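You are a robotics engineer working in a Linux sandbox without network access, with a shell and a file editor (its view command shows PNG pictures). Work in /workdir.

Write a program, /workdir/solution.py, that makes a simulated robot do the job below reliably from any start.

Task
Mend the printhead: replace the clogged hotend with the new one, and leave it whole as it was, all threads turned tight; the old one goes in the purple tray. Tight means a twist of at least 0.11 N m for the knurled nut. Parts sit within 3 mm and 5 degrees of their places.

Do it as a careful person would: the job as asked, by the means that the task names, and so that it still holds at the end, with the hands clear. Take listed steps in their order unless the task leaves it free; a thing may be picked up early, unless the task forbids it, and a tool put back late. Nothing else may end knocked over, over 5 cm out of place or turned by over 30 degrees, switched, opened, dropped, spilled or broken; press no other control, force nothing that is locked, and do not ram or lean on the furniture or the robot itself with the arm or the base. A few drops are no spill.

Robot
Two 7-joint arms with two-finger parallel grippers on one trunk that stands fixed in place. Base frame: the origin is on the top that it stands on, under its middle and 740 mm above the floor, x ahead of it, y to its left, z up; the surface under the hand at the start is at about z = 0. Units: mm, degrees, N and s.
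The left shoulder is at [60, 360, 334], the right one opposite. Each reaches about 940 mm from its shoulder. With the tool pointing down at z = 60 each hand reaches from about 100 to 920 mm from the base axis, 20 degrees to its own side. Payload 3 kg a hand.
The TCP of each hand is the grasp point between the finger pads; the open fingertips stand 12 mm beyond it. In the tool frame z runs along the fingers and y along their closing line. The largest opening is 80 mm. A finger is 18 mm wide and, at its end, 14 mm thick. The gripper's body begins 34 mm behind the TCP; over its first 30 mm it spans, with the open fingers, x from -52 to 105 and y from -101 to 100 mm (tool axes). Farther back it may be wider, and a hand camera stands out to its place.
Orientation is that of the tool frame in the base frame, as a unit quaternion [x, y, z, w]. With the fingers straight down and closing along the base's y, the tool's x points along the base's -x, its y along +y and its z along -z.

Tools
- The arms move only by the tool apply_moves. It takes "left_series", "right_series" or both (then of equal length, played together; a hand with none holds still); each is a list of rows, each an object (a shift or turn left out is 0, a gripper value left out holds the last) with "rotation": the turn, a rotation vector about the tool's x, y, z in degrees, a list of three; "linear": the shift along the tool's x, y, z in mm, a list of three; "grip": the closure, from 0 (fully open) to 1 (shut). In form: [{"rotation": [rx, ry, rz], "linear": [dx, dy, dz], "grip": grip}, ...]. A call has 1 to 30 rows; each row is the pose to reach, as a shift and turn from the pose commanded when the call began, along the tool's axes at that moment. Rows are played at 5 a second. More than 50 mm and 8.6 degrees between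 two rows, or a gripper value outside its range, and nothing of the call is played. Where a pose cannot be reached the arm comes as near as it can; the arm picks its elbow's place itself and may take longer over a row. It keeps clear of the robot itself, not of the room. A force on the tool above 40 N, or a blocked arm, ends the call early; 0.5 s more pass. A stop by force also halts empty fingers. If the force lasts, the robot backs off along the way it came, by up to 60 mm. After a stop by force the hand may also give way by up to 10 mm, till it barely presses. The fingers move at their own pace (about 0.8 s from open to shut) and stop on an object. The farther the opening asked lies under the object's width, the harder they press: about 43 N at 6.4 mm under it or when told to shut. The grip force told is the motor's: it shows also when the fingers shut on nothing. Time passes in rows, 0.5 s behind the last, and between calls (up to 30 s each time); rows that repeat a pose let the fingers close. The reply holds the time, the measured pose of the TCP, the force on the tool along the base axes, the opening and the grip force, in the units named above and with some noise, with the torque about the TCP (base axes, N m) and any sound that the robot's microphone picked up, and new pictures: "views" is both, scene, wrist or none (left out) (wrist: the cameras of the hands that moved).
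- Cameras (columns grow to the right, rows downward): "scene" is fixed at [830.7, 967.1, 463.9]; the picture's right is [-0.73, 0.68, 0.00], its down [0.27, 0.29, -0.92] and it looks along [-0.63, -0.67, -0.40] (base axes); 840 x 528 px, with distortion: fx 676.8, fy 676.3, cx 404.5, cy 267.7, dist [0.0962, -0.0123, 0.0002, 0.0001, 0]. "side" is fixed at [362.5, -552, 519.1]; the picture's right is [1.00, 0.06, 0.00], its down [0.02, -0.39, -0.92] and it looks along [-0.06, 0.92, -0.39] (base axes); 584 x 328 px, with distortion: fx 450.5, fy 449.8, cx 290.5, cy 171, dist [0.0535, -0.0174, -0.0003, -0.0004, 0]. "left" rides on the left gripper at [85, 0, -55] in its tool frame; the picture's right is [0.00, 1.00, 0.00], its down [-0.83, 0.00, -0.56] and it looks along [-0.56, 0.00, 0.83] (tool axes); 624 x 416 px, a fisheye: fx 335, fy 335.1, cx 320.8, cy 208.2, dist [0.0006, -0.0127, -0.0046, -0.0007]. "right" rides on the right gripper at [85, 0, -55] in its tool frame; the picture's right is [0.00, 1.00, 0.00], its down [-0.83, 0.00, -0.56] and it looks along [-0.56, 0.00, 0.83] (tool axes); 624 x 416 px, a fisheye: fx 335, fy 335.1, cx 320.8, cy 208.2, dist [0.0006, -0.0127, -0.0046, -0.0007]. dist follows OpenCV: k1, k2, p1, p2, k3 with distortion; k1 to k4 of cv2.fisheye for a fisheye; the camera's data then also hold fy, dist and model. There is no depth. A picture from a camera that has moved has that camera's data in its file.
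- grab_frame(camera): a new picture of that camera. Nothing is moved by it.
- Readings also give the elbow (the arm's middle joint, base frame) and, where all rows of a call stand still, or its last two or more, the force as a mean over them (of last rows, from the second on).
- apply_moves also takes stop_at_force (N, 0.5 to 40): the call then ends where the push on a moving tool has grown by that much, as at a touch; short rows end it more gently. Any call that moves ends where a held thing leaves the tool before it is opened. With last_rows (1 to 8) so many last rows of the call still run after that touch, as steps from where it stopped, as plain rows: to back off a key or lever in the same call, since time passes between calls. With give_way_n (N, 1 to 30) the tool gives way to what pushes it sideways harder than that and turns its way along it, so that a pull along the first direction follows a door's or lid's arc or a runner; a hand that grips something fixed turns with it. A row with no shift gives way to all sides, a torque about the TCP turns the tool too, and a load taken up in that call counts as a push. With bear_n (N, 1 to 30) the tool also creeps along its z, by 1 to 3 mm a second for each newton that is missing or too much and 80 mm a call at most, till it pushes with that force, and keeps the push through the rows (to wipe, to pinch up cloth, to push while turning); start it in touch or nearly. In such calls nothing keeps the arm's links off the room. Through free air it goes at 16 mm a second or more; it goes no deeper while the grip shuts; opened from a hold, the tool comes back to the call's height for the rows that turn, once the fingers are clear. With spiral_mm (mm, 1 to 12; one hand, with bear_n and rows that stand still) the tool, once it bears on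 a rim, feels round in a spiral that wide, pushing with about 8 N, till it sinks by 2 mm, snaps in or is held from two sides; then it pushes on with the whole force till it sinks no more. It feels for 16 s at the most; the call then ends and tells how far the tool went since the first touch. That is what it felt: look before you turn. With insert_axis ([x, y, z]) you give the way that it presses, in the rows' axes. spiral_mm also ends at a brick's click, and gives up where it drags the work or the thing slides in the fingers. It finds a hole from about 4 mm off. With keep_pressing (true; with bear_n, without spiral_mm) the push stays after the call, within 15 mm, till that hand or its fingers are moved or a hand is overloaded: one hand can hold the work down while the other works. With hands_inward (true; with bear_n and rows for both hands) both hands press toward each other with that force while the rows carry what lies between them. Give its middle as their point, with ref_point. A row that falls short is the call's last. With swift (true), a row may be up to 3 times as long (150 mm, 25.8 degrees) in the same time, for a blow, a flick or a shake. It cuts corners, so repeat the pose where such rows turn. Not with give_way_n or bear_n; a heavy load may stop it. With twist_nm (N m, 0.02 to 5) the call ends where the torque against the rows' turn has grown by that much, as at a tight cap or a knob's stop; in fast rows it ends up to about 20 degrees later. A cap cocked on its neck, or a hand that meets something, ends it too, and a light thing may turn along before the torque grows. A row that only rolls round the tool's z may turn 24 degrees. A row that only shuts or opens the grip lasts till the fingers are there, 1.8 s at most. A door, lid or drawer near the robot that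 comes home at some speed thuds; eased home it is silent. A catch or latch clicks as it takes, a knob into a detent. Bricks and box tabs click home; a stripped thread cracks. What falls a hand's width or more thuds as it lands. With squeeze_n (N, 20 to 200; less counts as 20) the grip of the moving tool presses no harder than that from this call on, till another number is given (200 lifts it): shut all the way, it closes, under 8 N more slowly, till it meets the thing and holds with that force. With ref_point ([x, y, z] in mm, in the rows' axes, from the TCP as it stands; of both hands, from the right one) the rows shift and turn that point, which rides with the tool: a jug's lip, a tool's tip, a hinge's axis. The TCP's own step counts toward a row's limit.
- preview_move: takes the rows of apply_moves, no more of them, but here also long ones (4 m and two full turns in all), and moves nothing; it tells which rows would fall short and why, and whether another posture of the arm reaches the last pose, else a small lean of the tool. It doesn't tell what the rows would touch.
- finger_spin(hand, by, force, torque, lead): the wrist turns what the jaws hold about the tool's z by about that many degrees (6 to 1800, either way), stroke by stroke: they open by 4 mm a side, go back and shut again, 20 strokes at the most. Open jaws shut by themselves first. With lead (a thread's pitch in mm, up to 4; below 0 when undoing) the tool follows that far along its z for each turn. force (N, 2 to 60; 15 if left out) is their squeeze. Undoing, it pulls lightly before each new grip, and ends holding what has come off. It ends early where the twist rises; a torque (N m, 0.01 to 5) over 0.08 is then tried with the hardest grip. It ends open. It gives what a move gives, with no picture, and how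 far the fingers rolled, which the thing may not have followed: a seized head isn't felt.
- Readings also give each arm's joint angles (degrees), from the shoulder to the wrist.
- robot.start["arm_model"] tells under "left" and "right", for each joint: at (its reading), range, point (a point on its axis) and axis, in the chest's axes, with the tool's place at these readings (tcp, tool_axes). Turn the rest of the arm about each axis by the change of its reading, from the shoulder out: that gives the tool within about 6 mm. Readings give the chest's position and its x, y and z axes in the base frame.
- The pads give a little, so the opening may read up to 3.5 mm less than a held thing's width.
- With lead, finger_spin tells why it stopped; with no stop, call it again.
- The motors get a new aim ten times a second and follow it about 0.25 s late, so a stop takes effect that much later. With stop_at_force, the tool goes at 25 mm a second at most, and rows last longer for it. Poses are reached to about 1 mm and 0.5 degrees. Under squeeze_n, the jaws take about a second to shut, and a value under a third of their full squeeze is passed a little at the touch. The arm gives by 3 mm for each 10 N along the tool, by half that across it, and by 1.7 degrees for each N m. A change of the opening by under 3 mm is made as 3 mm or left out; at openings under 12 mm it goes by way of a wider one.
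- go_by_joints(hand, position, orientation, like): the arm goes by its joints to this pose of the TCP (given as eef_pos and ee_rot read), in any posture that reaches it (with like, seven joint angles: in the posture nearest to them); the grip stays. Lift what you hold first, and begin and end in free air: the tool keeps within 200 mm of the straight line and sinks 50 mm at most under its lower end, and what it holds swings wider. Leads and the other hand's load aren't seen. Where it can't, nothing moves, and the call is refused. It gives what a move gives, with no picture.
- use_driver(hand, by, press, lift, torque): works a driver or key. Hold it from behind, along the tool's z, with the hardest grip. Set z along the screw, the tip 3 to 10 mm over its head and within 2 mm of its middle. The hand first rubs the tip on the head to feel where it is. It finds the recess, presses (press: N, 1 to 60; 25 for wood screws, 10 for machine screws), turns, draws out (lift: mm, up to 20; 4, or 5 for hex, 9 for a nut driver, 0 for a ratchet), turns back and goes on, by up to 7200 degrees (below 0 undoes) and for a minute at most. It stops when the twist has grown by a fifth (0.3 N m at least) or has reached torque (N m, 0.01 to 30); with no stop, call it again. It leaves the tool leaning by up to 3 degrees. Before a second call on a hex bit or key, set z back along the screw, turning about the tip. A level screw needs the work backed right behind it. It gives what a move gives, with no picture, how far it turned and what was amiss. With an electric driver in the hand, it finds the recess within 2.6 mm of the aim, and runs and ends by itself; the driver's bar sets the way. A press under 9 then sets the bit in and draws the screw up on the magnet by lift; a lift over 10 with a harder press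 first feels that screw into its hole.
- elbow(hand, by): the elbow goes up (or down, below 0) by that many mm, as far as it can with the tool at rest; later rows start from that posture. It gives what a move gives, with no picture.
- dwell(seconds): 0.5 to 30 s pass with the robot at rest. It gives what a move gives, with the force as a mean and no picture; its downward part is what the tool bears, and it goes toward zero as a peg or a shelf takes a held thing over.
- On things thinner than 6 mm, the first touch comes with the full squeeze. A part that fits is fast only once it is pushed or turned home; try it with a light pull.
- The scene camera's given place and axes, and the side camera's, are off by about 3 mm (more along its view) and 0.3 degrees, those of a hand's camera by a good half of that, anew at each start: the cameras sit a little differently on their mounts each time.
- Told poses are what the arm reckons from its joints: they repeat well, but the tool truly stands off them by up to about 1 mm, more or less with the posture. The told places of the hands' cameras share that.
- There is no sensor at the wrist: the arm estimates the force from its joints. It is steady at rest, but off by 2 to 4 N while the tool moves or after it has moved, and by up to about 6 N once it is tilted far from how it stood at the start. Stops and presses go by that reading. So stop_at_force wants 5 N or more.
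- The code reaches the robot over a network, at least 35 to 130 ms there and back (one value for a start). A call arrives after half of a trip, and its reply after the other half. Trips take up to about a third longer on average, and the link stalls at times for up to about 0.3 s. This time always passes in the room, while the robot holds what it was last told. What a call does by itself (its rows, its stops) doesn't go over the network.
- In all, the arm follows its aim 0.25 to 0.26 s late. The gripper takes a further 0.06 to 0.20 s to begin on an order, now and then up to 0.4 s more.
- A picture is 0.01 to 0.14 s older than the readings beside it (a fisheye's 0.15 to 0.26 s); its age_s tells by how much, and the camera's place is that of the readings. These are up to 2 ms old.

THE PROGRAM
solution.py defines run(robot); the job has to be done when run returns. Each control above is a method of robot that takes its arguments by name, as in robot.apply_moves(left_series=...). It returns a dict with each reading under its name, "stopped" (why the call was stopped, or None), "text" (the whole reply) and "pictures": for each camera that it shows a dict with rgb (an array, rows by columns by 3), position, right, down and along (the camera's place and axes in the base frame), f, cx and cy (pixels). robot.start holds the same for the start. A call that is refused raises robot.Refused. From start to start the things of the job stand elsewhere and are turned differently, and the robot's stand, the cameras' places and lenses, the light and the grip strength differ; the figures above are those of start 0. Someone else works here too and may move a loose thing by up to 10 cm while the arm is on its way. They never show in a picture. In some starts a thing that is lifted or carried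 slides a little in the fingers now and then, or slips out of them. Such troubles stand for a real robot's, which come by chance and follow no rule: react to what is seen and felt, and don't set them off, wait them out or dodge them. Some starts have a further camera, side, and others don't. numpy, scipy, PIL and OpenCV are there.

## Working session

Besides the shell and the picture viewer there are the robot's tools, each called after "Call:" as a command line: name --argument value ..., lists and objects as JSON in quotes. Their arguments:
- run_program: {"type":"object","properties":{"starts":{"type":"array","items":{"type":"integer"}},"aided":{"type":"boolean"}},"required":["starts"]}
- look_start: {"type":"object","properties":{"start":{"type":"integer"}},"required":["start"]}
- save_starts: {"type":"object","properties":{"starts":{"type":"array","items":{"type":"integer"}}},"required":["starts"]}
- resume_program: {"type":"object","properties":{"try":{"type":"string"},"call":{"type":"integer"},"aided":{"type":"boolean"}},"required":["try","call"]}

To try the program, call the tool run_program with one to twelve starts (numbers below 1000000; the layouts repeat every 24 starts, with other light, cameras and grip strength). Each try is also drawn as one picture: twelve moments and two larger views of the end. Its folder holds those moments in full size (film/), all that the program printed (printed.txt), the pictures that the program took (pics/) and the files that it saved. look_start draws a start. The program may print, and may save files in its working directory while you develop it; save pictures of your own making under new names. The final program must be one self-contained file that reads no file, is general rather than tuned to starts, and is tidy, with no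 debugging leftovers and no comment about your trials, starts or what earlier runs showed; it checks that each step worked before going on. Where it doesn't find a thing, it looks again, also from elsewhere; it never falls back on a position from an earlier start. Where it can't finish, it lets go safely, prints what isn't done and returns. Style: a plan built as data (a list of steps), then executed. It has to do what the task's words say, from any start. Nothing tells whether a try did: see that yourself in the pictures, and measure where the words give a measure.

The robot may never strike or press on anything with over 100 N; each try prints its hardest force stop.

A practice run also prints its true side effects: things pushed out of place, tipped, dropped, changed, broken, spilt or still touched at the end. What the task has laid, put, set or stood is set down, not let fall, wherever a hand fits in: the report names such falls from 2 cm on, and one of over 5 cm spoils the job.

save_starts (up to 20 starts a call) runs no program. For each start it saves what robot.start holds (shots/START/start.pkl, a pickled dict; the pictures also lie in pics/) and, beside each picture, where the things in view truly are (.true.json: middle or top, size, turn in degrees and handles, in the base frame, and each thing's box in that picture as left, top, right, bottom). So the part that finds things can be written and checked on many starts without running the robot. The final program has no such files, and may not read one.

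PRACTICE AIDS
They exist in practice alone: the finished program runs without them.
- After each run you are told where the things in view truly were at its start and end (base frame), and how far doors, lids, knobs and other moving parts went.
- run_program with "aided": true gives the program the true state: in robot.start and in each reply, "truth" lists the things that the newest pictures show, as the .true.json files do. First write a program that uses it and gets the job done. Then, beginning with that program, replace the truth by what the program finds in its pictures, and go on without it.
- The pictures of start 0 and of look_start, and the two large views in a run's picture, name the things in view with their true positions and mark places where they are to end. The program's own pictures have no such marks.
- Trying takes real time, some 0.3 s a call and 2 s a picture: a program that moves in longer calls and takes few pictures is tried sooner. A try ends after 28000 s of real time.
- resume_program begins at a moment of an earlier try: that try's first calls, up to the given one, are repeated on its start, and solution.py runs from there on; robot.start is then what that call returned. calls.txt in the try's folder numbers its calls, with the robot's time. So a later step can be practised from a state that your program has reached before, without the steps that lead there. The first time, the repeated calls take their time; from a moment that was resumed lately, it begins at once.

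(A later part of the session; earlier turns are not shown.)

View /tmp/m.png

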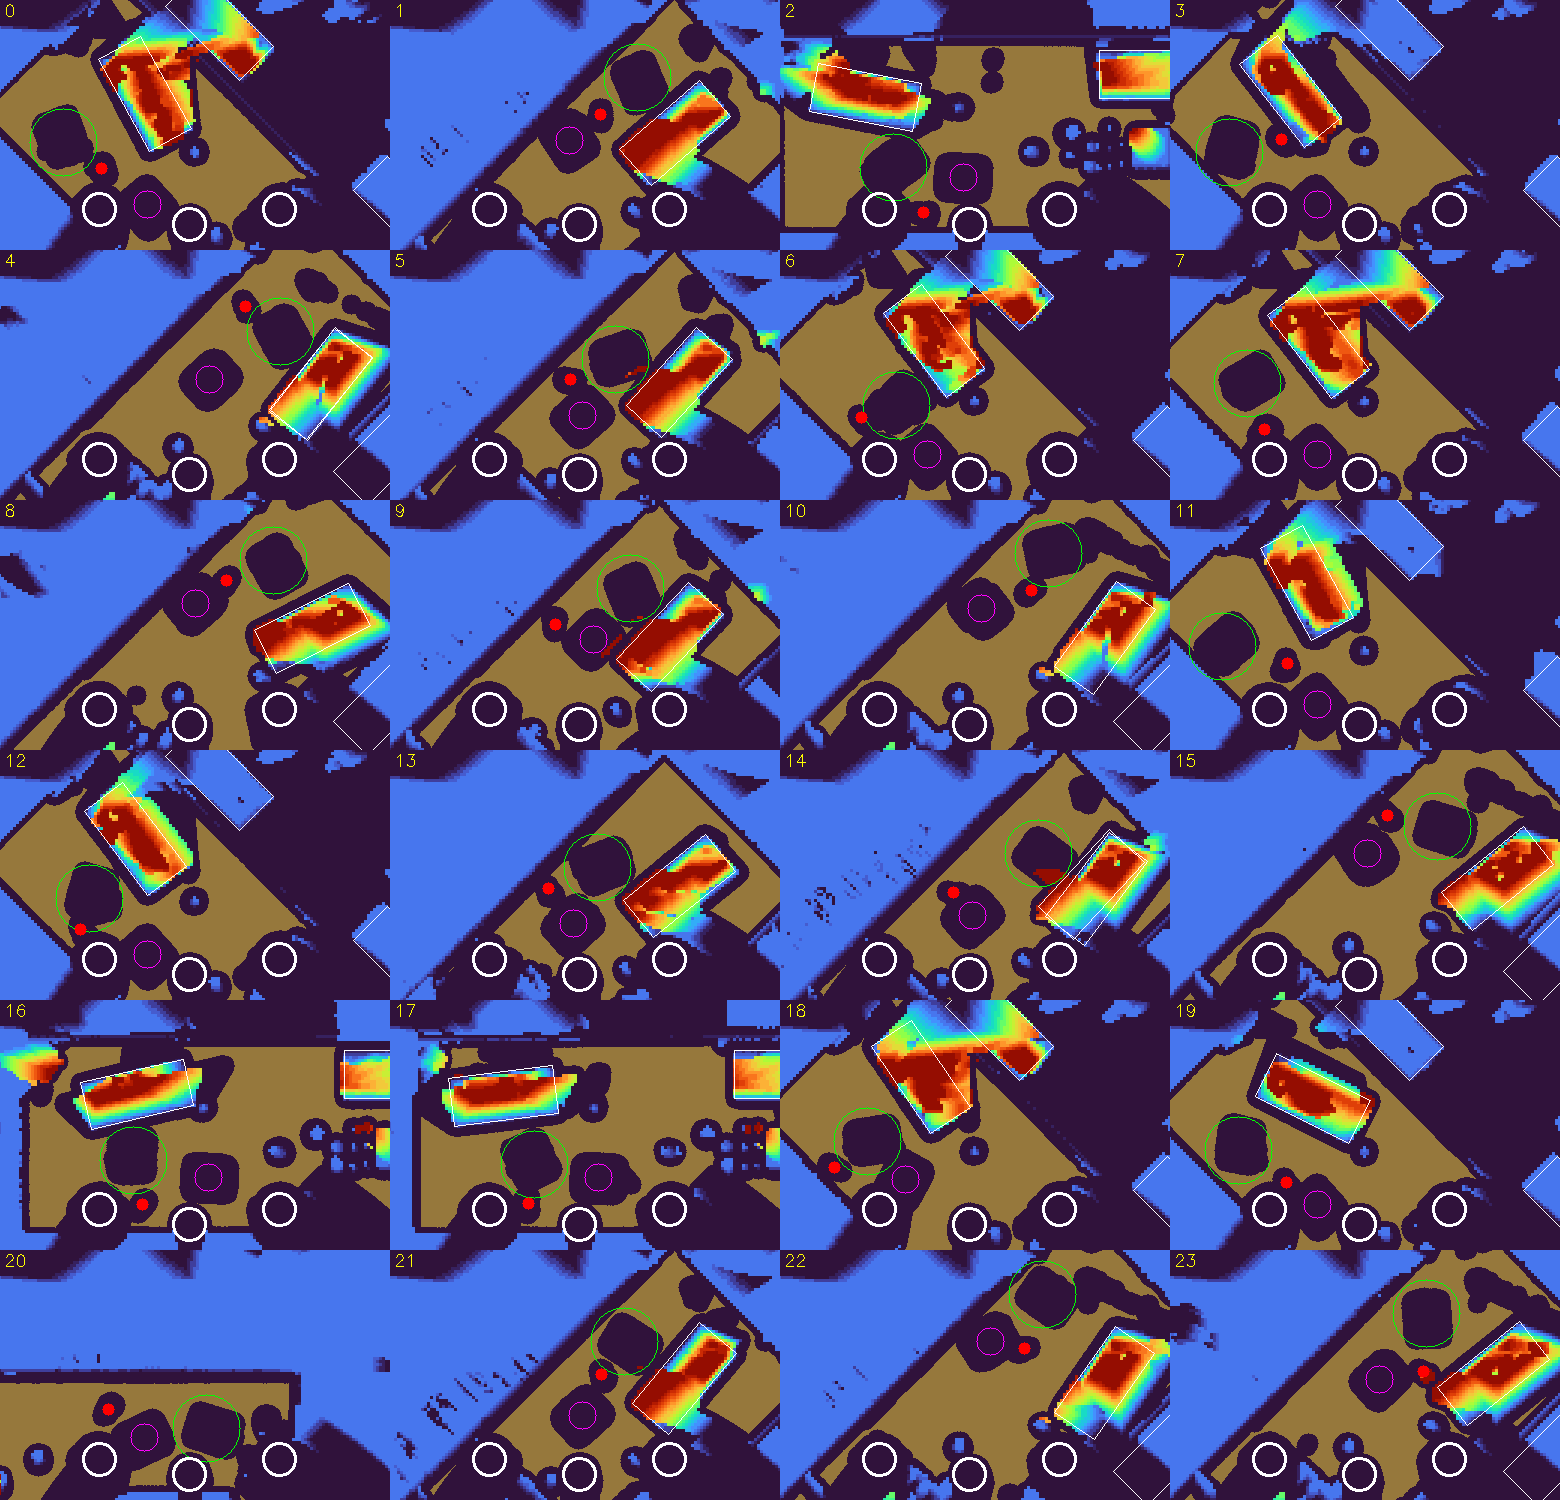

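```bash
cd /workdir; wc -l src/*.py; cat src/a_*.py src/b_*.py src/c_*.py
```

```text
   79 src/a_geometry.py
  103 src/b_shapes.py
  103 src/c_things.py
  236 src/d_vision.py
   92 src/e_kinematics.py
   75 src/f_room.py
  101 src/g_arm.py
  146 src/h_planner.py
  118 src/i_eyes.py
  210 src/j_job.py
  319 src/k_steps.py
 1582 total
"""Replace the clogged hotend of a printhead and put the head together again.

Units are mm, degrees and N. A pose is a 4 x 4 matrix in the base frame. Each thing has its own
frame, with the origin under its middle; on the head, +y points from the nozzle to the motor.
"""
import itertools
import re
from collections import namedtuple

import cv2
import numpy as np
from numpy.linalg import inv, norm
from scipy import ndimage
from scipy.spatial.transform import Rotation


class Trouble(Exception):
    """A step has not worked."""


# ------------------------------------------------------------------------------------ geometry

UP = np.array([0., 0., 1.])


def pose(x=0., y=0., z=0., rx=0., ry=0., rz=0.):
    """A shift and a rotation vector as a matrix."""
    matrix = np.eye(4)
    matrix[:3, :3] = Rotation.from_rotvec([rx, ry, rz], degrees=True).as_matrix()
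    matrix[:3, 3] = x, y, z
    return matrix


def raised(matrix, by):
    return pose(z=by) @ matrix


def motion(start, end):
    """The shift and the rotation vector from one pose to another, in the axes of the first."""
    step = inv(start) @ end
    return np.r_[step[:3, 3], Rotation.from_matrix(step[:3, :3]).as_rotvec(degrees=True)]


def line(start, end, step):
    """Poses along the straight way, at most `step` mm and 8 degrees apart."""
    way = motion(start, end)
    count = int(max(norm(way[:3]) / step, norm(way[3:]) / 8)) + 1
    return [start @ pose(*way * (k + 1) / count) for k in range(count)]


def carry(matrix, points):
    return np.asarray(points, float) @ matrix[:3, :3].T + matrix[:3, 3]


def unit(vectors):
    return vectors / (norm(vectors, axis=-1, keepdims=True) + 1e-12)


def dot(a, b):
    return (a * b).sum(-1)


def circle(degrees):
    return np.stack([np.cos(np.radians(degrees)), np.sin(np.radians(degrees))], -1)


def yaw_of(matrix):
    return np.degrees(np.arctan2(-matrix[0, 1], matrix[1, 1]))


def wrap(degrees, period=360.):
    return (degrees + period / 2) % period - period / 2


def level(matrix, z):
    """The pose with the same place and heading that stands upright at height `z`."""
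    return pose(*matrix[:2, 3], z, rz=yaw_of(matrix))


# -------------------------------------------------------------------------------------- shapes

class Solid:
    """A prism with rounded corners, so a box or a cylinder, that stands on the z axis of `frame`.

    `edges` names those of its edges that show well in a picture: t(op), b(ottom) and s(ides).
    """

    def __init__(self, colour, half_x, half_y, corner, bottom, top, frame, edges):
        self.colour, self.frame, self.edges = colour, frame, edges
        self.core, self.corner = np.array([half_x, half_y]) - corner, corner
        self.bottom, self.top = bottom, top
        outward = circle(np.arange(2.5, 360, 5))
        self.rim = np.sign(outward) * self.core + corner * outward

    def placed(self, frame):
        return Solid(self.colour, *(self.core + self.corner), self.corner, self.bottom, self.top,
                     frame @ self.frame, self.edges)

    def distance(self, points):
        """Signed distance of points from the surface."""
        local = carry(inv(self.frame), points)
        side = np.abs(local[..., :2]) - self.core
        side = norm(np.maximum(side, 0), axis=-1) + np.minimum(side.max(-1), 0) - self.corner
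        end = np.maximum(self.bottom - local[..., 2], local[..., 2] - self.top)
        return np.hypot(np.maximum(side, 0), np.maximum(end, 0)) + np.minimum(np.maximum(side, end), 0)

    def slabs(self):
        """Pairs of parallel planes, just under the surface: normal, low and high offset."""
        outward = circle(np.arange(0, 180, 22.5))
        reach = np.abs(outward) @ self.core + .98 * self.corner - .2
        normals = np.r_[np.c_[outward, 0 * reach], [UP]] @ self.frame[:3, :3].T
        shift = normals @ self.frame[:3, 3]
        return np.c_[normals, np.r_[-reach, self.bottom + .2] + shift, np.r_[reach, self.top - .2] + shift]

    def end_edges(self):
        """Points on the two end faces' outlines, each with its direction."""
        loop = np.r_[self.rim, self.rim[:1]]
        run = np.r_[0, np.cumsum(norm(np.diff(loop, axis=0), axis=1))]
        count = 2 * int(np.clip(run[-1] / 5.5, 8, 32))
        at = (np.arange(count) + .25) / count * run[-1]
        points = np.c_[np.interp(at, run, loop[:, 0]), np.interp(at, run, loop[:, 1])]
        along = np.c_[unit(np.diff(loop, axis=0))[np.searchsorted(run, at) - 1], 0 * at]
        return [np.c_[carry(self.frame, np.c_[points, z + 0 * at]), along @ self.frame[:3, :3].T]
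                for key, z in (('t', self.top), ('b', self.bottom)) if key in self.edges]

    def side_edges(self, eye):
        """Points on the two lines where the side wall ends as seen from `eye`."""
        eye = carry(inv(self.frame), eye)[:2]
        rays = self.rim - eye
        bearing = np.arctan2(rays @ [eye[1], -eye[0]], -rays @ eye)
        count = int(np.clip((self.top - self.bottom) / 3, 1, 8))
        heights = self.bottom + (np.arange(count) + .5) / count * (self.top - self.bottom)
        points = [[*self.rim[k], z] for k in (bearing.argmin(), bearing.argmax()) for z in heights]
        return np.c_[carry(self.frame, points), np.tile(self.frame[:3, 2], (len(points), 1))]


def box(colour, half_x, y0, y1, bottom, top, x=0., corner=0., edges='tbs'):
    return Solid(colour, half_x, (y1 - y0) / 2, corner, bottom, top, pose(x, (y0 + y1) / 2), edges)


def post(colour, radius, bottom, top, x=0., y=0., edges='tbs'):
    return Solid(colour, radius, radius, radius, bottom, top, pose(x, y), edges)


def ring(radius, z, x=0., y=0., colour=None):
    """The rim of a hole or of a flat mark."""
    return post(colour, radius, z - .41, z, x, y, 't')


def barrel(colour, radius, y0, y1, edges='tbs'):
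    """A cylinder on the axis of a hotend."""
    return Solid(colour, radius, radius, radius, y0, y1, pose(z=11, rx=-90), edges)


class Shape:
    """Solids that belong together, and further lines that are drawn on them."""

    def __init__(self, solids, lines=np.zeros((0, 6))):
        self.solids, self.lines = solids, lines
        self.slabs = np.array([solid.slabs() for solid in solids if solid.top - solid.bottom > .5])
        self.fixed_edges = np.vstack([lines] + [edge for solid in solids for edge in solid.end_edges()])

    def joined(self, other, frame):
        lines = np.c_[carry(frame, other.lines[:, :3]), other.lines[:, 3:] @ frame[:3, :3].T]
        return Shape(self.solids + [solid.placed(frame) for solid in other.solids], np.r_[self.lines, lines])

    def distance(self, points):
        return np.min([solid.distance(points) for solid in self.solids if solid.top - solid.bottom > .5], 0)

    def hides(self, points, eye):
        normals = self.slabs[..., :3]
        start, slope = normals @ points.T, normals @ (eye - points).T + 1e-9
        low, high = (self.slabs[..., 3:4] - start) / slope, (self.slabs[..., 4:] - start) / slope
        enter, leave = np.minimum(low, high).max(1), np.maximum(low, high).min(1)
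        return (np.maximum(enter, 0) < np.minimum(leave, 1)).any(0)

    def edges(self, eye):
        """The edge points that are seen from `eye`, each with its direction."""
        edges = np.vstack([self.fixed_edges] + [s.side_edges(eye) for s in self.solids if 's' in s.edges])
        return edges[~self.hides(edges[:, :3], eye)]


# -------------------------------------------------------------------------------------- things

STUDS = ((-20, 20), (20, -20))
STUD_TOP = 101
PITCH = .7
THREAD = 4.3  # how far a nut rises till it is free


def polyline(corners, count):
    corners = np.array(corners, float)
    return np.array([[*(a + share * (b - a)), *unit(b - a)]
                     for a, b in zip(corners, corners[1:]) for share in (np.arange(count) + .5) / count])


def carriage_shape():
    solids = [box('dark', 57.7, -53.7, 101.7, 0, 13, corner=8.5, edges='tb'),
              box('green', 30.5, -32, 92, 24, 31, edges=''),
              box('green', 26, -32, -14, 31, 45, edges=''), box('green', 26, 14, 26, 31, 45, edges=''),
              box('pale', 21, 45, 87, 31, 66, corner=5.3, edges='t'), ring(8.87, 66, y=66), ring(5.5, 66, y=66)]
    solids += [ring(2.57, 67, x, 66 + y) for x in (-15.46, 15.46) for y in (-15.46, 15.46)]
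    return Shape(solids + [post(None, 2, 45, STUD_TOP, x, y, '') for x, y in STUDS])


def plate_shape(colour, half, height, rings=(), lines=np.zeros((0, 6))):
    holes = [ring(2.28, height, x, y) for x in (-20, 20) for y in (-20, 20)]
    return Shape([box(colour, half, -half, half, 0, height, corner=3.1), *holes, *rings], lines)


def honeycomb():
    cells = [8.59 * np.array([a + b / 2, .866 * b]) for a in range(-2, 3) for b in range(-2, 3) if abs(a + b) < 3]
    return np.array([[*(cell + 3.25 * n), 7.9, -n[1], n[0], 0] for cell in cells for n in circle(np.arange(0, 360, 60))])


def bridge_shape(colour, front, gap, arch, horns=()):
    """A bar on two legs, with a hole through each leg."""
    solids = [box(colour, 26, front, 6, arch, 13.7, edges='ts'), ring(2.39, 13.7, -20), ring(2.39, 13.7, 20)]
    solids += [box(colour, (26 - gap) / 2, front, 6, 0, arch, x=side * (26 + gap) / 2, edges='bs') for side in (-1, 1)]
    lines = [polyline([(-gap, y, arch), (gap, y, arch)], 6) for y in (front, 6)]
    lines += [polyline([(side * x, y, 10.8) for x, y in horns], 2) for side in (-1, 1) if horns]
    return Shape(solids, np.vstack(lines))


def hotend_shape(colour):
    return Shape([box(colour, 9.3, -27.5, -16.3, 1, 21.6, corner=.8), barrel('steel', 10.7, -12.2, 12.85),
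                  barrel('steel', 7.75, 14, 17.8, 'ts'), barrel('steel', 5, 17.8, 23.8, ''),
                  barrel('steel', 7.8, 23.8, 27.8)])


class Thing:
    """A thing of the job, and where it is known to be: on the table, on the head or in a hand.

    `bulk` are solids that enclose it, `period` is the turn after which it looks the same, `width`
    what the fingers close on, `grip` the y and z of the TCP when they do, `seat` its pose on the head.
    """

    def __init__(self, name, shape, bulk, period=360, width=0., grip=(0., 14.), seat=None):
        self.name, self.shape, self.bulk, self.period = name, shape, Shape(bulk), period
        self.width, self.grip, self.seat = width, grip, seat
        self.radius = max(norm(carry(s.frame, np.c_[s.rim, 0 * s.rim[:, 0]]), axis=1).max() for s in bulk)
        self.holder = self.offset = None
        self.lost = True

    @property
    def place(self):
        return self.holder.place @ self.offset if self.holder else self.offset

    def put(self, place, holder=None):
        self.holder, self.offset, self.lost = holder, inv(holder.place) @ place if holder else place, False

    def grasp(self, turn=0., lean=0.):
        """The tool's pose in the thing's frame; at turn 0 the camera is on its +y side."""
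        return pose(0, self.grip[0], self.grip[1] - 10, rz=turn - 90) @ pose(ry=180 + lean) @ pose(z=-10)

    def distance(self, points):
        return self.bulk.distance(carry(inv(self.place), points))


def make_things():
    nut = Shape([post('brass', 8.65, 3, 11.85), post(None, 5, 0, 3, edges=''), ring(2.15, 11.85)])
    duct = bridge_shape('orange', -16, 11.7, 11.6, ((25.5, -16), (15.7, -23.8), (7.3, -23.8), (11.7, -16)))
    shroud = plate_shape('green', 26.45, 9.5, [ring(19, 9.5, colour='wood')])
    fan = plate_shape('black', 24.85, 14.65, [ring(23.5, 14.65), ring(9.1, 14.6, colour='brass')])
    hotend = [box(None, 11, -35, 28, 0, 22)], 360, 22, (0, 21.5), pose(0, .4, 34)
    things = [
        Thing('carriage', carriage_shape(),
              [box(None, 58, -54, 102, 0, 13), box(None, 31, -45, 92, 0, 67), box(None, 29, -29, 29, 0, 104)]),
        Thing('tray', Shape([box('purple', 70, -55, 55, 0, 27, corner=12, edges='t')]),
              [box(None, 70, -55, 55, 0, 28, corner=12)], 180),
        Thing('new hotend', hotend_shape('red'), *hotend),
        Thing('old hotend', hotend_shape('black'), *hotend),
        Thing('clamp', bridge_shape('blue', -6, 9, 8.25), [box(None, 26, -6, 6, 0, 14)], 180, 52, (0, 17.5),
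              pose(0, 20, 45)),
        Thing('duct', duct, [box(None, 26, -24, 6, 0, 14)], 360, 52, (-3, 17.5), pose(0, -20, 45)),
        Thing('shroud', shroud, [box(None, 27, -27, 27, 0, 10)], 90, 53, seat=pose(z=59)),
        Thing('fan', fan, [box(None, 25, -25, 25, 0, 15)], 90, 50, seat=pose(z=69)),
        Thing('grille', plate_shape('pale', 25, 7.9, lines=honeycomb()), [box(None, 25, -25, 25, 0, 8)], 180, 50,
              seat=pose(z=84)),
        Thing('rear nut', nut, [post(None, 9, 0, 12)], 0, 18, seat=pose(*STUDS[0], 92)),
        Thing('front nut', nut, [post(None, 9, 0, 12)], 0, 18, seat=pose(*STUDS[1], 92)),
    ]
    return {thing.name: thing for thing in things}
```

```bash
cd /workdir; cat src/d_*.py src/e_*.py src/f_*.py
```

```text
# -------------------------------------------------------------------------------------- vision

CAMERA = pose(85, 0, -55, rz=90) @ pose(rx=-34.2)
FINGER_LINE = .69  # below this share of its height, a picture shows the hand itself

# Log red over green, log green over blue and log brightness, each less that of the wooden top:
# the usual value and its spread.
COLOURS = {
    'wood': ((0, -.01, -.1), (.045, .08, .5)),
    'pale': ((-.12, -.18, -.1), (.05, .06, .5)),
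    'steel': ((-.15, -.29, -.5), (.06, .08, .45)),
    'dark': ((-.18, -.32, -1.2), (.07, .09, .45)),
    'black': ((-.14, -.28, -1.85), (.09, .12, .55)),
    'green': ((-.26, -.14, -.85), (.08, .1, .5)),
    'brass': ((.09, .6, -.5), (.1, .22, .65)),
    'blue': ((-.57, -.87, -.6), (.17, .22, .6)),
    'orange': ((.5, .5, -.5), (.16, .24, .6)),
    'red': ((.76, -.05, -.75), (.2, .17, .6)),
    'purple': ((.28, -1.1, -.6), (.19, .3, .6)),
}


def gripper(opening):
    """Fingers and palm in the tool frame."""
    solids = [box(None, 24, -103, 103, -100, -33)]
    for side in (-1, 1):
        for half_x, inner, outer, back, front in ((11, 1.5, 17, -9, 14), (13, 2, 32, -40, -8)):
            solids.append(box(None, half_x, *sorted(side * (opening / 2 + np.array([inner, outer]))), back, front))
    return Shape(solids)


class View:
    """One picture of a hand camera, with the pose of the tool that took it."""

    def __init__(self, picture, tcp, opening, mount):
        self.picture, self.mount = picture, mount
        self.tool = pose(*tcp)
        self.tool[:3, :3] = np.array([picture['right'], picture['down'], picture['along']]).T @ CAMERA[:3, :3].T
        self.image = cv2.GaussianBlur(picture['rgb'].astype(np.float32), (0, 0), .6)
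        self.blinds = [(gripper(opening), self.tool)]
        logs = np.log(cv2.GaussianBlur(self.image, (0, 0), .8) + 8)
        self.tones = np.dstack([logs[..., 0] - logs[..., 1], logs[..., 1] - logs[..., 2], logs.mean(2)])
        some = self.tones[::3, ::3].reshape(-1, 3)
        wood = some[((some > (.07, .2, 4.5)) & (some < (.27, .46, 6))).all(1)]
        self.tones -= np.median(wood, axis=0) if len(wood) > .02 * len(some) else (.15, .32, 4.9)

    @property
    def eye(self):
        return (self.tool @ self.mount)[:3, 3]

    def project(self, points, correction=np.eye(4)):
        local = carry(inv(self.tool @ self.mount @ correction), points)
        radius = np.hypot(local[..., 0], local[..., 1]) + 1e-9
        angle = np.minimum(np.arctan2(radius, local[..., 2]), 1.3)
        bent = angle * np.polyval([*self.picture['dist'][::-1], 1], angle * angle) / radius
        p = self.picture
        return local[..., :2] * bent[..., None] * [p['f'], p['fy']] + [p['cx'], p['cy']]

    def shows(self, points):
        pixels = self.project(points)
        seen = ((pixels > 5) & (pixels < np.array(self.image.shape[1::-1]) - 6)).all(-1)
        for shape, place in self.blinds:
            seen &= ~shape.hides(carry(inv(place), points), carry(inv(place), self.eye))
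        return seen

    def silhouette(self, solids):
        mask = np.zeros(self.image.shape[:2], np.uint8)
        for solid in solids:
            heights = np.linspace(solid.bottom, solid.top, 6)
            outline = carry(solid.frame, [(*point, z) for point in solid.rim[::4] for z in heights])
            outline = outline[carry(inv(self.tool @ self.mount), outline)[:, 2] > 30]
            if len(outline):
                cv2.fillConvexPoly(mask, cv2.convexHull(self.project(outline).astype(np.int32)), 1)
        return mask

    def likeness(self, colour):
        usual, spread = np.array(COLOURS[colour], np.float32)
        return np.exp(-.35 * (((self.tones - usual) / spread) ** 2).sum(2))

    def spread_out(self, image, grid):
        """The image's values where a grid of points shows in it, and how well each point is seen."""
        rows, columns = image.shape
        clear = np.ones((rows, columns), np.float32)
        clear[int(FINGER_LINE * rows):] = 0
        pixels = self.project(grid).astype(np.float32)
        values, seen = (cv2.remap(layer, pixels[..., 0], pixels[..., 1], cv2.INTER_LINEAR) for layer in (image, clear))
        rays = self.eye - grid
        return values, seen * np.maximum(rays[..., 2], 0) ** 2 / dot(rays, rays) ** 2

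    def contrast(self, pixels, normals, offsets):
        """How fast the colour changes along each normal, at offsets half a pixel apart."""
        steps = np.r_[offsets[0] - .5, offsets, offsets[-1] + .5]
        profile = 0
        for aside in (-.7, 0, .7):
            at = (pixels + aside * normals[:, ::-1] * [1, -1])[:, None] + steps[:, None] * normals[:, None]
            at = at.astype(np.float32)
            profile = profile + cv2.remap(self.image, at[..., 0], at[..., 1], cv2.INTER_CUBIC) / 3
        return norm(profile[:, 2:] - profile[:, :-2], axis=2)


def sight(view, shape, place, free):
    """Where the shape's edges should show, their normals, and how they move with each unknown."""
    edges = shape.edges(carry(inv(place), view.eye))
    edges = edges[view.shows(carry(place, edges[:, :3]))]
    points = carry(place, edges[:, :3])
    pixels = view.project(points)
    normals = unit(view.project(carry(place, edges[:, :3] + .2 * edges[:, 3:])) - pixels)[:, ::-1] * [1, -1]
    slopes = []
    for k in free:
        nudge = pose(*np.eye(6)[k % 6] * .01)
        moved = view.project(carry(place @ nudge, edges[:, :3])) if k < 6 else view.project(points, nudge)
        slopes.append(dot(moved - pixels, normals) / .01)
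    return pixels, normals, np.array(slopes).T


def snap(views, shape, guess, spans):
    """The pose within `spans` of the guess at which most edges meet a contrast, and its score."""
    free = np.flatnonzero(spans)
    total, count, trials = 0, 0, None
    for view in views:
        pixels, normals, slopes = sight(view, shape, guess, free)
        if len(pixels) < 10:
            continue
        if trials is None:
            travel = np.percentile(np.abs(slopes), 80, axis=0) * np.array(spans)[free]
            trials = np.array(list(itertools.product(*(
                np.linspace(-span, span, 2 * int(np.clip(far / 1.3, 1, 11)) + 1)
                for span, far in zip(np.array(spans)[free], travel)))), np.float32)
        reach = int(np.abs(slopes).max(0) @ np.array(spans)[free]) + 6
        contrast = np.sqrt(view.contrast(pixels, normals, np.arange(-reach, reach + .1, .5)))
        ridge = ndimage.gaussian_filter1d(contrast, 1) - ndimage.gaussian_filter1d(contrast, 7)
        index = np.rint(2 * (trials @ slopes.T.astype(np.float32) + reach)).astype(int)
        total = total + np.minimum(ridge, 1.5)[np.arange(len(pixels)), index].sum(1)
        count += len(pixels)
    if not count:
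        return guess, 0.
    step = np.zeros(6)
    step[free] = trials[total.argmax()]
    return guess @ pose(*step), total.max() / count


def fit(views, shape, guess, slack):
    """Lay the shape's edges on those in the pictures; returns the pose and the share that agrees.

    `slack` is how far each of the pose's six numbers may be off the guess; with six more numbers,
    the camera's place on its mount is found as well.
    """
    slack = np.array(slack, float)
    free = np.flatnonzero(slack)
    place, moved, share = guess, np.zeros(len(free)), 0.
    for reach in (3.5, 2.5, 2, 1.5, 1.5):
        offsets = np.arange(-reach - .5, reach + .6, .5)
        slopes, misses, strengths = [], [], []
        for view in views:
            pixels, normals, slope = sight(view, shape, place, free)
            if len(pixels) < 10:
                continue
            contrast = view.contrast(pixels, normals, offsets)
            before, middle, after = contrast[:, :-2], contrast[:, 1:-1], contrast[:, 2:]
            peaks = (middle >= before) * (middle > after) * middle
            best = np.arange(len(pixels)), (peaks * np.exp(-.8 * (offsets[1:-1] / reach) ** 2)).argmax(1)
            bend = np.minimum((before - 2 * middle + after)[best], -1e-6)
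            slopes.append(slope)
            misses.append(offsets[1:-1][best[1]] + np.clip(.25 * (before - after)[best] / bend, -.25, .25))
            strengths.append(np.clip((peaks[best] - 3) / 10, 0, 1))
        if not slopes:
            return guess, 0.
        slope, miss, strength = np.vstack(slopes), np.hstack(misses), np.hstack(strengths)
        change, prior = np.zeros(len(free)), slack[free] ** -2
        for _ in range(8):
            weight = 4 * strength / (1 + (4 * (miss - slope @ change) / reach) ** 2) ** 2
            change = np.linalg.solve(np.diag(prior) + slope.T @ (slope * weight[:, None]),
                                     slope.T @ (weight * miss) - prior * moved)
        moved += change
        step = np.zeros(12)
        step[free] = change
        place = place @ pose(*step[:6])
        for view in views:
            view.mount = view.mount @ pose(*step[6:])
        share = ((np.abs(miss - slope @ change) < .7) & (strength > .15)).mean()
    return place, share


def ground(low, high, step, z=0.):
    """A level grid of points."""
    x, y = np.meshgrid(np.arange(low[0], high[0], step), np.arange(low[1], high[1], step), indexing='ij')
    return np.dstack([x, y, np.full(x.shape, z)])


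def colour_marks(shape):
    """Points on top of a shape and round it, grouped by their colour and height."""
    corners = np.vstack([carry(s.frame, np.c_[s.rim, np.full(len(s.rim), z)])
                         for s in shape.solids for z in (s.bottom, s.top)])
    low, high = corners.min(0), corners.max(0)
    step = np.sqrt(np.prod((high - low)[:2])) / 9
    points = ground(low + step / 2, high, step).reshape(-1, 3)
    owners = [None] * len(points)
    for solid in shape.solids:
        middle = carry(solid.frame, [0, 0, (solid.top + solid.bottom) / 2])
        top = middle[2] + (solid.top - solid.bottom) / 2 * abs(solid.frame[2, 2])
        for k in np.flatnonzero(solid.distance(points + middle * UP) < 0):
            if solid.colour and (owners[k] is None or top >= owners[k][1] - .5):
                owners[k] = solid.colour, round(top)
    marks = {owner: points[[o == owner for o in owners], :2] for owner in set(owners) if owner}
    outward = circle(np.arange(0, 360, 15))
    marks['wood', 4] = (low + high)[:2] / 2 + np.clip(1.4 * outward, -1, 1) * ((high - low)[:2] / 2 + 9)
    return marks


def search(views, shape, low, high, step, period=360):
    """The likeliest places of a shape on the table, by its colours: (score, pose), best first."""
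    marks = colour_marks(shape)
    rim = int(max(norm(points, axis=1).max() for points in marks.values()) / step) + 2
    maps = {}
    for colour in {colour for colour, _ in marks}:
        layers = [view.likeness(colour) for view in views]
        for height in (height for other, height in marks if other == colour):
            grid = ground(np.array(low) - rim * step, np.array(high) + rim * step, step, height)
            values, weights = np.array([v.spread_out(layer, grid) for v, layer in zip(views, layers)]).swapaxes(0, 1)
            maps[colour, height] = ((values * weights).sum(0) / (weights.sum(0) + 1e-9)).astype(np.float32)
    rows, columns = grid.shape[0] - 2 * rim, grid.shape[1] - 2 * rim
    yaws, scores = np.arange(0, max(period, 1), 10), []
    for yaw in yaws:
        logs = []
        for key, points in marks.items():
            cells = rim + np.rint(points @ pose(rz=yaw)[:2, :2].T / step).astype(int)
            logs.append(np.log(sum(maps[key][i:i + rows, j:j + columns] for i, j in cells) / len(cells) + .03))
        scores.append(np.exp(np.average(logs, axis=0, weights=[len(points) ** .5 for points in marks.values()])))
    scores, turns, found = np.max(scores, 0), np.argmax(scores, 0), []
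    for _ in range(3):
        i, j = np.unravel_index(scores.argmax(), scores.shape)
        found.append((scores[i, j], pose(*grid[i + rim, j + rim, :2], rz=yaws[turns[i, j]])))
        scores[max(i - rim, 0):i + rim, max(j - rim, 0):j + rim] = 0
    return found


# ---------------------------------------------------------------------------------- kinematics

# The right arm; the left one is its mirror image.
SHOULDER = np.array([60., -360., 334.])
MIRROR = {'right': np.array([1., 1., 1.]), 'left': np.array([1., -1., 1.])}
LOWEST, HIGHEST = np.array([[-164, -99, -164, 6, -164, -33, -209], [164, 99, 164, 174, 164, 179, 119.]])
UPPER_ARM, FOREARM, ELBOW_OFFSET, WRIST_OFFSET, HAND_LENGTH = 316, 384, 82.5, 88, 207


def angle_about(axis, start, end):
    return np.degrees(np.arctan2(dot(np.cross(start, end), axis), dot(start, end)))


def postures(hand, tool, step=3.):
    """All joint angles that reach a pose, one row for each step of the last joint and each branch."""
    mirror = MIRROR[hand]
    axes = mirror[:, None] * tool[:3, :3] * mirror
    rolls = np.arange(LOWEST[6], HIGHEST[6], step)
    wrist_branch, shoulder_branch = np.repeat([[1, -1, 1, -1], [1, 1, -1, -1]], len(rolls), 1)[..., None]
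    rolls = np.tile(rolls, 4)
    outward = circle(180 - rolls) @ axes[:, :2].T
    sixth = np.cross(outward, axes[:, 2])
    span = mirror * tool[:3, 3] - HAND_LENGTH * axes[:, 2] - WRIST_OFFSET * outward - SHOULDER
    length, span = norm(span, axis=1, keepdims=True), unit(span)
    upper, lower = np.hypot(UPPER_ARM, ELBOW_OFFSET), np.hypot(FOREARM, ELBOW_OFFSET)
    with np.errstate(invalid='ignore'):
        at_wrist, at_shoulder = (np.arccos((length ** 2 + near ** 2 - far ** 2) / (2 * length * near))
                                 + np.arcsin(ELBOW_OFFSET / near) for near, far in ((lower, upper), (upper, lower)))
        flat = span - dot(span, sixth)[:, None] * sixth
        share = np.cos(at_wrist) / norm(flat, axis=1, keepdims=True)
        fifth = share * unit(flat) + wrist_branch * np.sqrt(1 - share ** 2) * np.cross(sixth, unit(flat))
    fourth = unit(np.cross(span, fifth))
    third = np.cos(at_shoulder) * span + np.sin(at_shoulder) * np.cross(span, fourth)
    second = shoulder_branch * unit(np.cross(UP, third))
    joints = np.c_[angle_about(UP, [0, 1, 0], second), angle_about(second, UP, third),
                   angle_about(third, second, fourth), np.degrees(at_wrist + at_shoulder),
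                   angle_about(fifth, fourth, sixth), angle_about(sixth, fifth, axes[:, 2]), rolls]
    return joints[((joints >= LOWEST) & (joints <= HIGHEST)).all(1)]


def skeleton(hand, joints):
    """For rows of joint angles: the poses of the tool, and balls (x, y, z, radius) that fill the arm.

    The first three balls are the shoulder and the upper arm, the others the elbow and the forearm.
    """
    upper = Rotation.from_euler('ZYZ', joints[:, :3], degrees=True)
    fore = upper * Rotation.from_euler('Y', joints[:, 3:4], degrees=True)
    bent = fore * Rotation.from_euler('ZY', joints[:, 4:6], degrees=True)
    elbow = SHOULDER + upper.apply([ELBOW_OFFSET, 0, UPPER_ARM])
    wrist = elbow + fore.apply([-ELBOW_OFFSET, 0, FOREARM])
    mirror, across = MIRROR[hand], bent.apply([0, 45, 0])
    hinge = 68 * np.c_[circle(joints[:, 0] + 90), np.zeros(len(joints))]
    centres = [SHOULDER + hinge, SHOULDER - hinge, SHOULDER + upper.apply([0, 0, 150]), elbow]
    centres += [wrist - fore.apply([0, 0, back]) for back in (260, 170, 80)] + [wrist + across, wrist - across]
    radii = np.tile([62, 62, 65, 80, 60, 65, 70, 58, 58], (len(joints), 1))
    turns = (bent * Rotation.from_euler('Z', joints[:, 6:], degrees=True)).as_matrix()
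    tools = np.tile(np.eye(4), (len(joints), 1, 1))
    tools[:, :3, :3] = mirror[:, None] * turns * mirror
    tools[:, :3, 3] = mirror * (wrist + bent.apply([-WRIST_OFFSET, 0, HAND_LENGTH]))
    return tools, np.dstack([mirror * np.stack(centres, 1), radii])


def hand_balls(opening):
    """Balls that fill the wrist, the camera, the palm and, the last four, the fingers, in the tool frame."""
    balls = [(0, 0, -215, 55), (0, 0, -150, 50), (0, 0, -66, 32), (-38, 0, -80, 22), (50, 0, -80, 18), (90, 0, -60, 24)]
    for y, z, radius in ((42, -66, 32), (78, -74, 27), (84, -52, 20),
                         (opening / 2 + 17, -20, 15), (opening / 2 + 7, 1, 11)):
        balls += [(0, y, z, radius), (0, -y, z, radius)]
    return np.array(balls, float)


def ball_gaps(some, others):
    """The free space between each of some balls and the nearest of the others."""
    some, others = some[..., :, None, :], others[..., None, :, :]
    return (norm(some[..., :3] - others[..., :3], axis=-1) - some[..., 3] - others[..., 3]).min(-1)


def outlook(hand, bearing, distance, height, pitch=0.):
    """The plain posture for a tool that looks down, at a bearing from its shoulder towards its own side."""
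    shoulder = MIRROR[hand] * SHOULDER
    turn = pose(*shoulder[:2], height, rz=bearing * np.sign(shoulder[1]))
    joints = postures(hand, turn @ pose(distance, ry=180 + pitch), 1.)
    return joints[np.abs(joints[:, [2, 4]]).sum(1).argmin()]


def strain(joints):
    """How awkward each posture is: twisted, or close to the end of a joint's range."""
    room = np.minimum(joints - LOWEST, HIGHEST - joints)
    twist = np.abs(joints[:, 2]) / 60 + np.abs(joints[:, 4]) / 90
    return twist + (np.maximum(1 - room / [20, 20, 20, 10, 12, 8, 30], 0) ** 2).sum(1) * 6


# ---------------------------------------------------------------------------------------- room

def stand():
    """The arms' columns and the mast between them."""
    solids = [post(None, 46, 0, 90), box(None, 85, -32, 32, 85, 125, x=-20),
              Solid(None, 18, 18, 18, 0, 700, pose(0, 3, 100, ry=-10.3), '')]
    for y in (-360, 360):
        solids += [box(None, 113, y - 92, y + 92, 0, 40, x=20, corner=75), post(None, 72, 0, 140, 60, y),
                   post(None, 60, 0, 340, 60, y)]
    return Shape(solids)


def disc(radius):
    return cv2.getStructuringElement(cv2.MORPH_ELLIPSE, (2 * radius + 1, 2 * radius + 1))


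class Room:
    """What stands on the table, apart from the things of the job, and where its top is bare."""

    LOW, HIGH, CELL, FINE, TALLEST, CLUTTER = np.array([-260, -960, 0]), np.array([1060, 960, 480]), 12, 4, 280, 45

    def __init__(self):
        self.stand = stand()
        axes = (np.arange(low, high, self.CELL) for low, high in zip(self.LOW, (*self.HIGH[:2], self.TALLEST)))
        self.voxels = np.stack(np.meshgrid(*axes, indexing='ij'), -1).astype(np.float32) + self.CELL / 2
        self.votes = np.zeros((3, *self.voxels.shape[:3]), np.float32)
        self.top = ground(self.LOW, self.HIGH, self.FINE)
        self.wood, self.weight = np.zeros((2, *self.top.shape[:2]))
        self.heights = self.field = self.bare = None

    def add(self, view, solids):
        """Carve away the space in front of the table tops and of the known `solids`."""
        red, green, bright = np.moveaxis(cv2.GaussianBlur(view.tones, (0, 0), .8), 2, 0)
        wood = (np.abs(red) < .075) & (green > -.1) & (green < .2) & (bright > -1.1)
        grey = (np.abs(red + .21) < .045) & (np.abs(green + .35) < .065) & (bright > -.45)
        card = (np.abs(red + .11) < .06) & (np.abs(green + .19) < .1) & ((bright > -.35) | (green > -.16))
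        wood, grey, card = (cv2.morphologyEx(mask.astype(np.uint8), cv2.MORPH_OPEN, disc(radius))
                            for mask, radius in ((wood, 2), (grey, 4), (card, 1)))
        empty = cv2.erode(wood | grey, disc(1)) | cv2.dilate(view.silhouette(solids), disc(4))
        telling = empty | (1 - cv2.dilate(view.silhouette(self.stand.solids), disc(8)))
        telling[int(FINGER_LINE * len(telling)):] = 0
        layers = np.dstack([empty, telling, cv2.morphologyEx(card, cv2.MORPH_CLOSE, disc(12))]) * telling[..., None]
        pixels = view.project(self.voxels).reshape(len(self.voxels), -1, 2).astype(np.float32)
        votes = cv2.remap(layers, pixels, None, cv2.INTER_NEAREST).reshape(self.voxels.shape)
        self.votes += np.moveaxis(votes, 3, 0)
        values, weight = view.spread_out(wood.astype(np.float32), self.top)
        self.wood, self.weight = self.wood + values * weight, self.weight + weight

    def settle(self):
        """Turn the votes into distances: low clutter counts, and tall cards that stand on the table."""
        self.bare = ndimage.distance_transform_edt(self.wood > .6 * self.weight + 1e-12) * self.FINE
        corners = cv2.convexHull(np.argwhere(self.bare > 40)[:, ::-1] * self.FINE // self.CELL)
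        table = cv2.dilate(cv2.fillConvexPoly(np.zeros(self.voxels.shape[:2], np.uint8), corners, 1), disc(3))
        (empty, looks, cards), heights = self.votes, self.voxels[..., 2]
        solid = (empty == 0) & (looks > 0)
        by_the_mast = (self.voxels[..., 0] < 110) & (np.abs(self.voxels[..., 1]) < 300)
        card = ndimage.binary_opening(solid & (cards > .55 * looks) & ~by_the_mast, np.ones((2, 2, 2)))
        labels = ndimage.label(card)[0]
        tall = (labels > 0) & np.isin(labels, labels[..., 0][table > 0])
        overhang = self.bare_radius(self.voxels[:, :, 0]) > 16
        self.heights = ((tall | (solid & (heights < self.CLUTTER))) * heights).max(2) * ~overhang
        free = self.heights[..., None] < np.arange(self.CELL / 2, self.HIGH[2], self.CELL)
        self.field = (ndimage.distance_transform_edt(free) - .5) * self.CELL

    def distance(self, points):
        index = np.moveaxis((points - self.LOW) / self.CELL - .5, -1, 0)
        return ndimage.map_coordinates(self.field, index, order=1, mode='nearest')

    def bare_radius(self, points):
        index = np.moveaxis((points[..., :2] - self.LOW[:2]) / self.FINE, -1, 0)
        return ndimage.map_coordinates(self.bare, index, order=1)
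```

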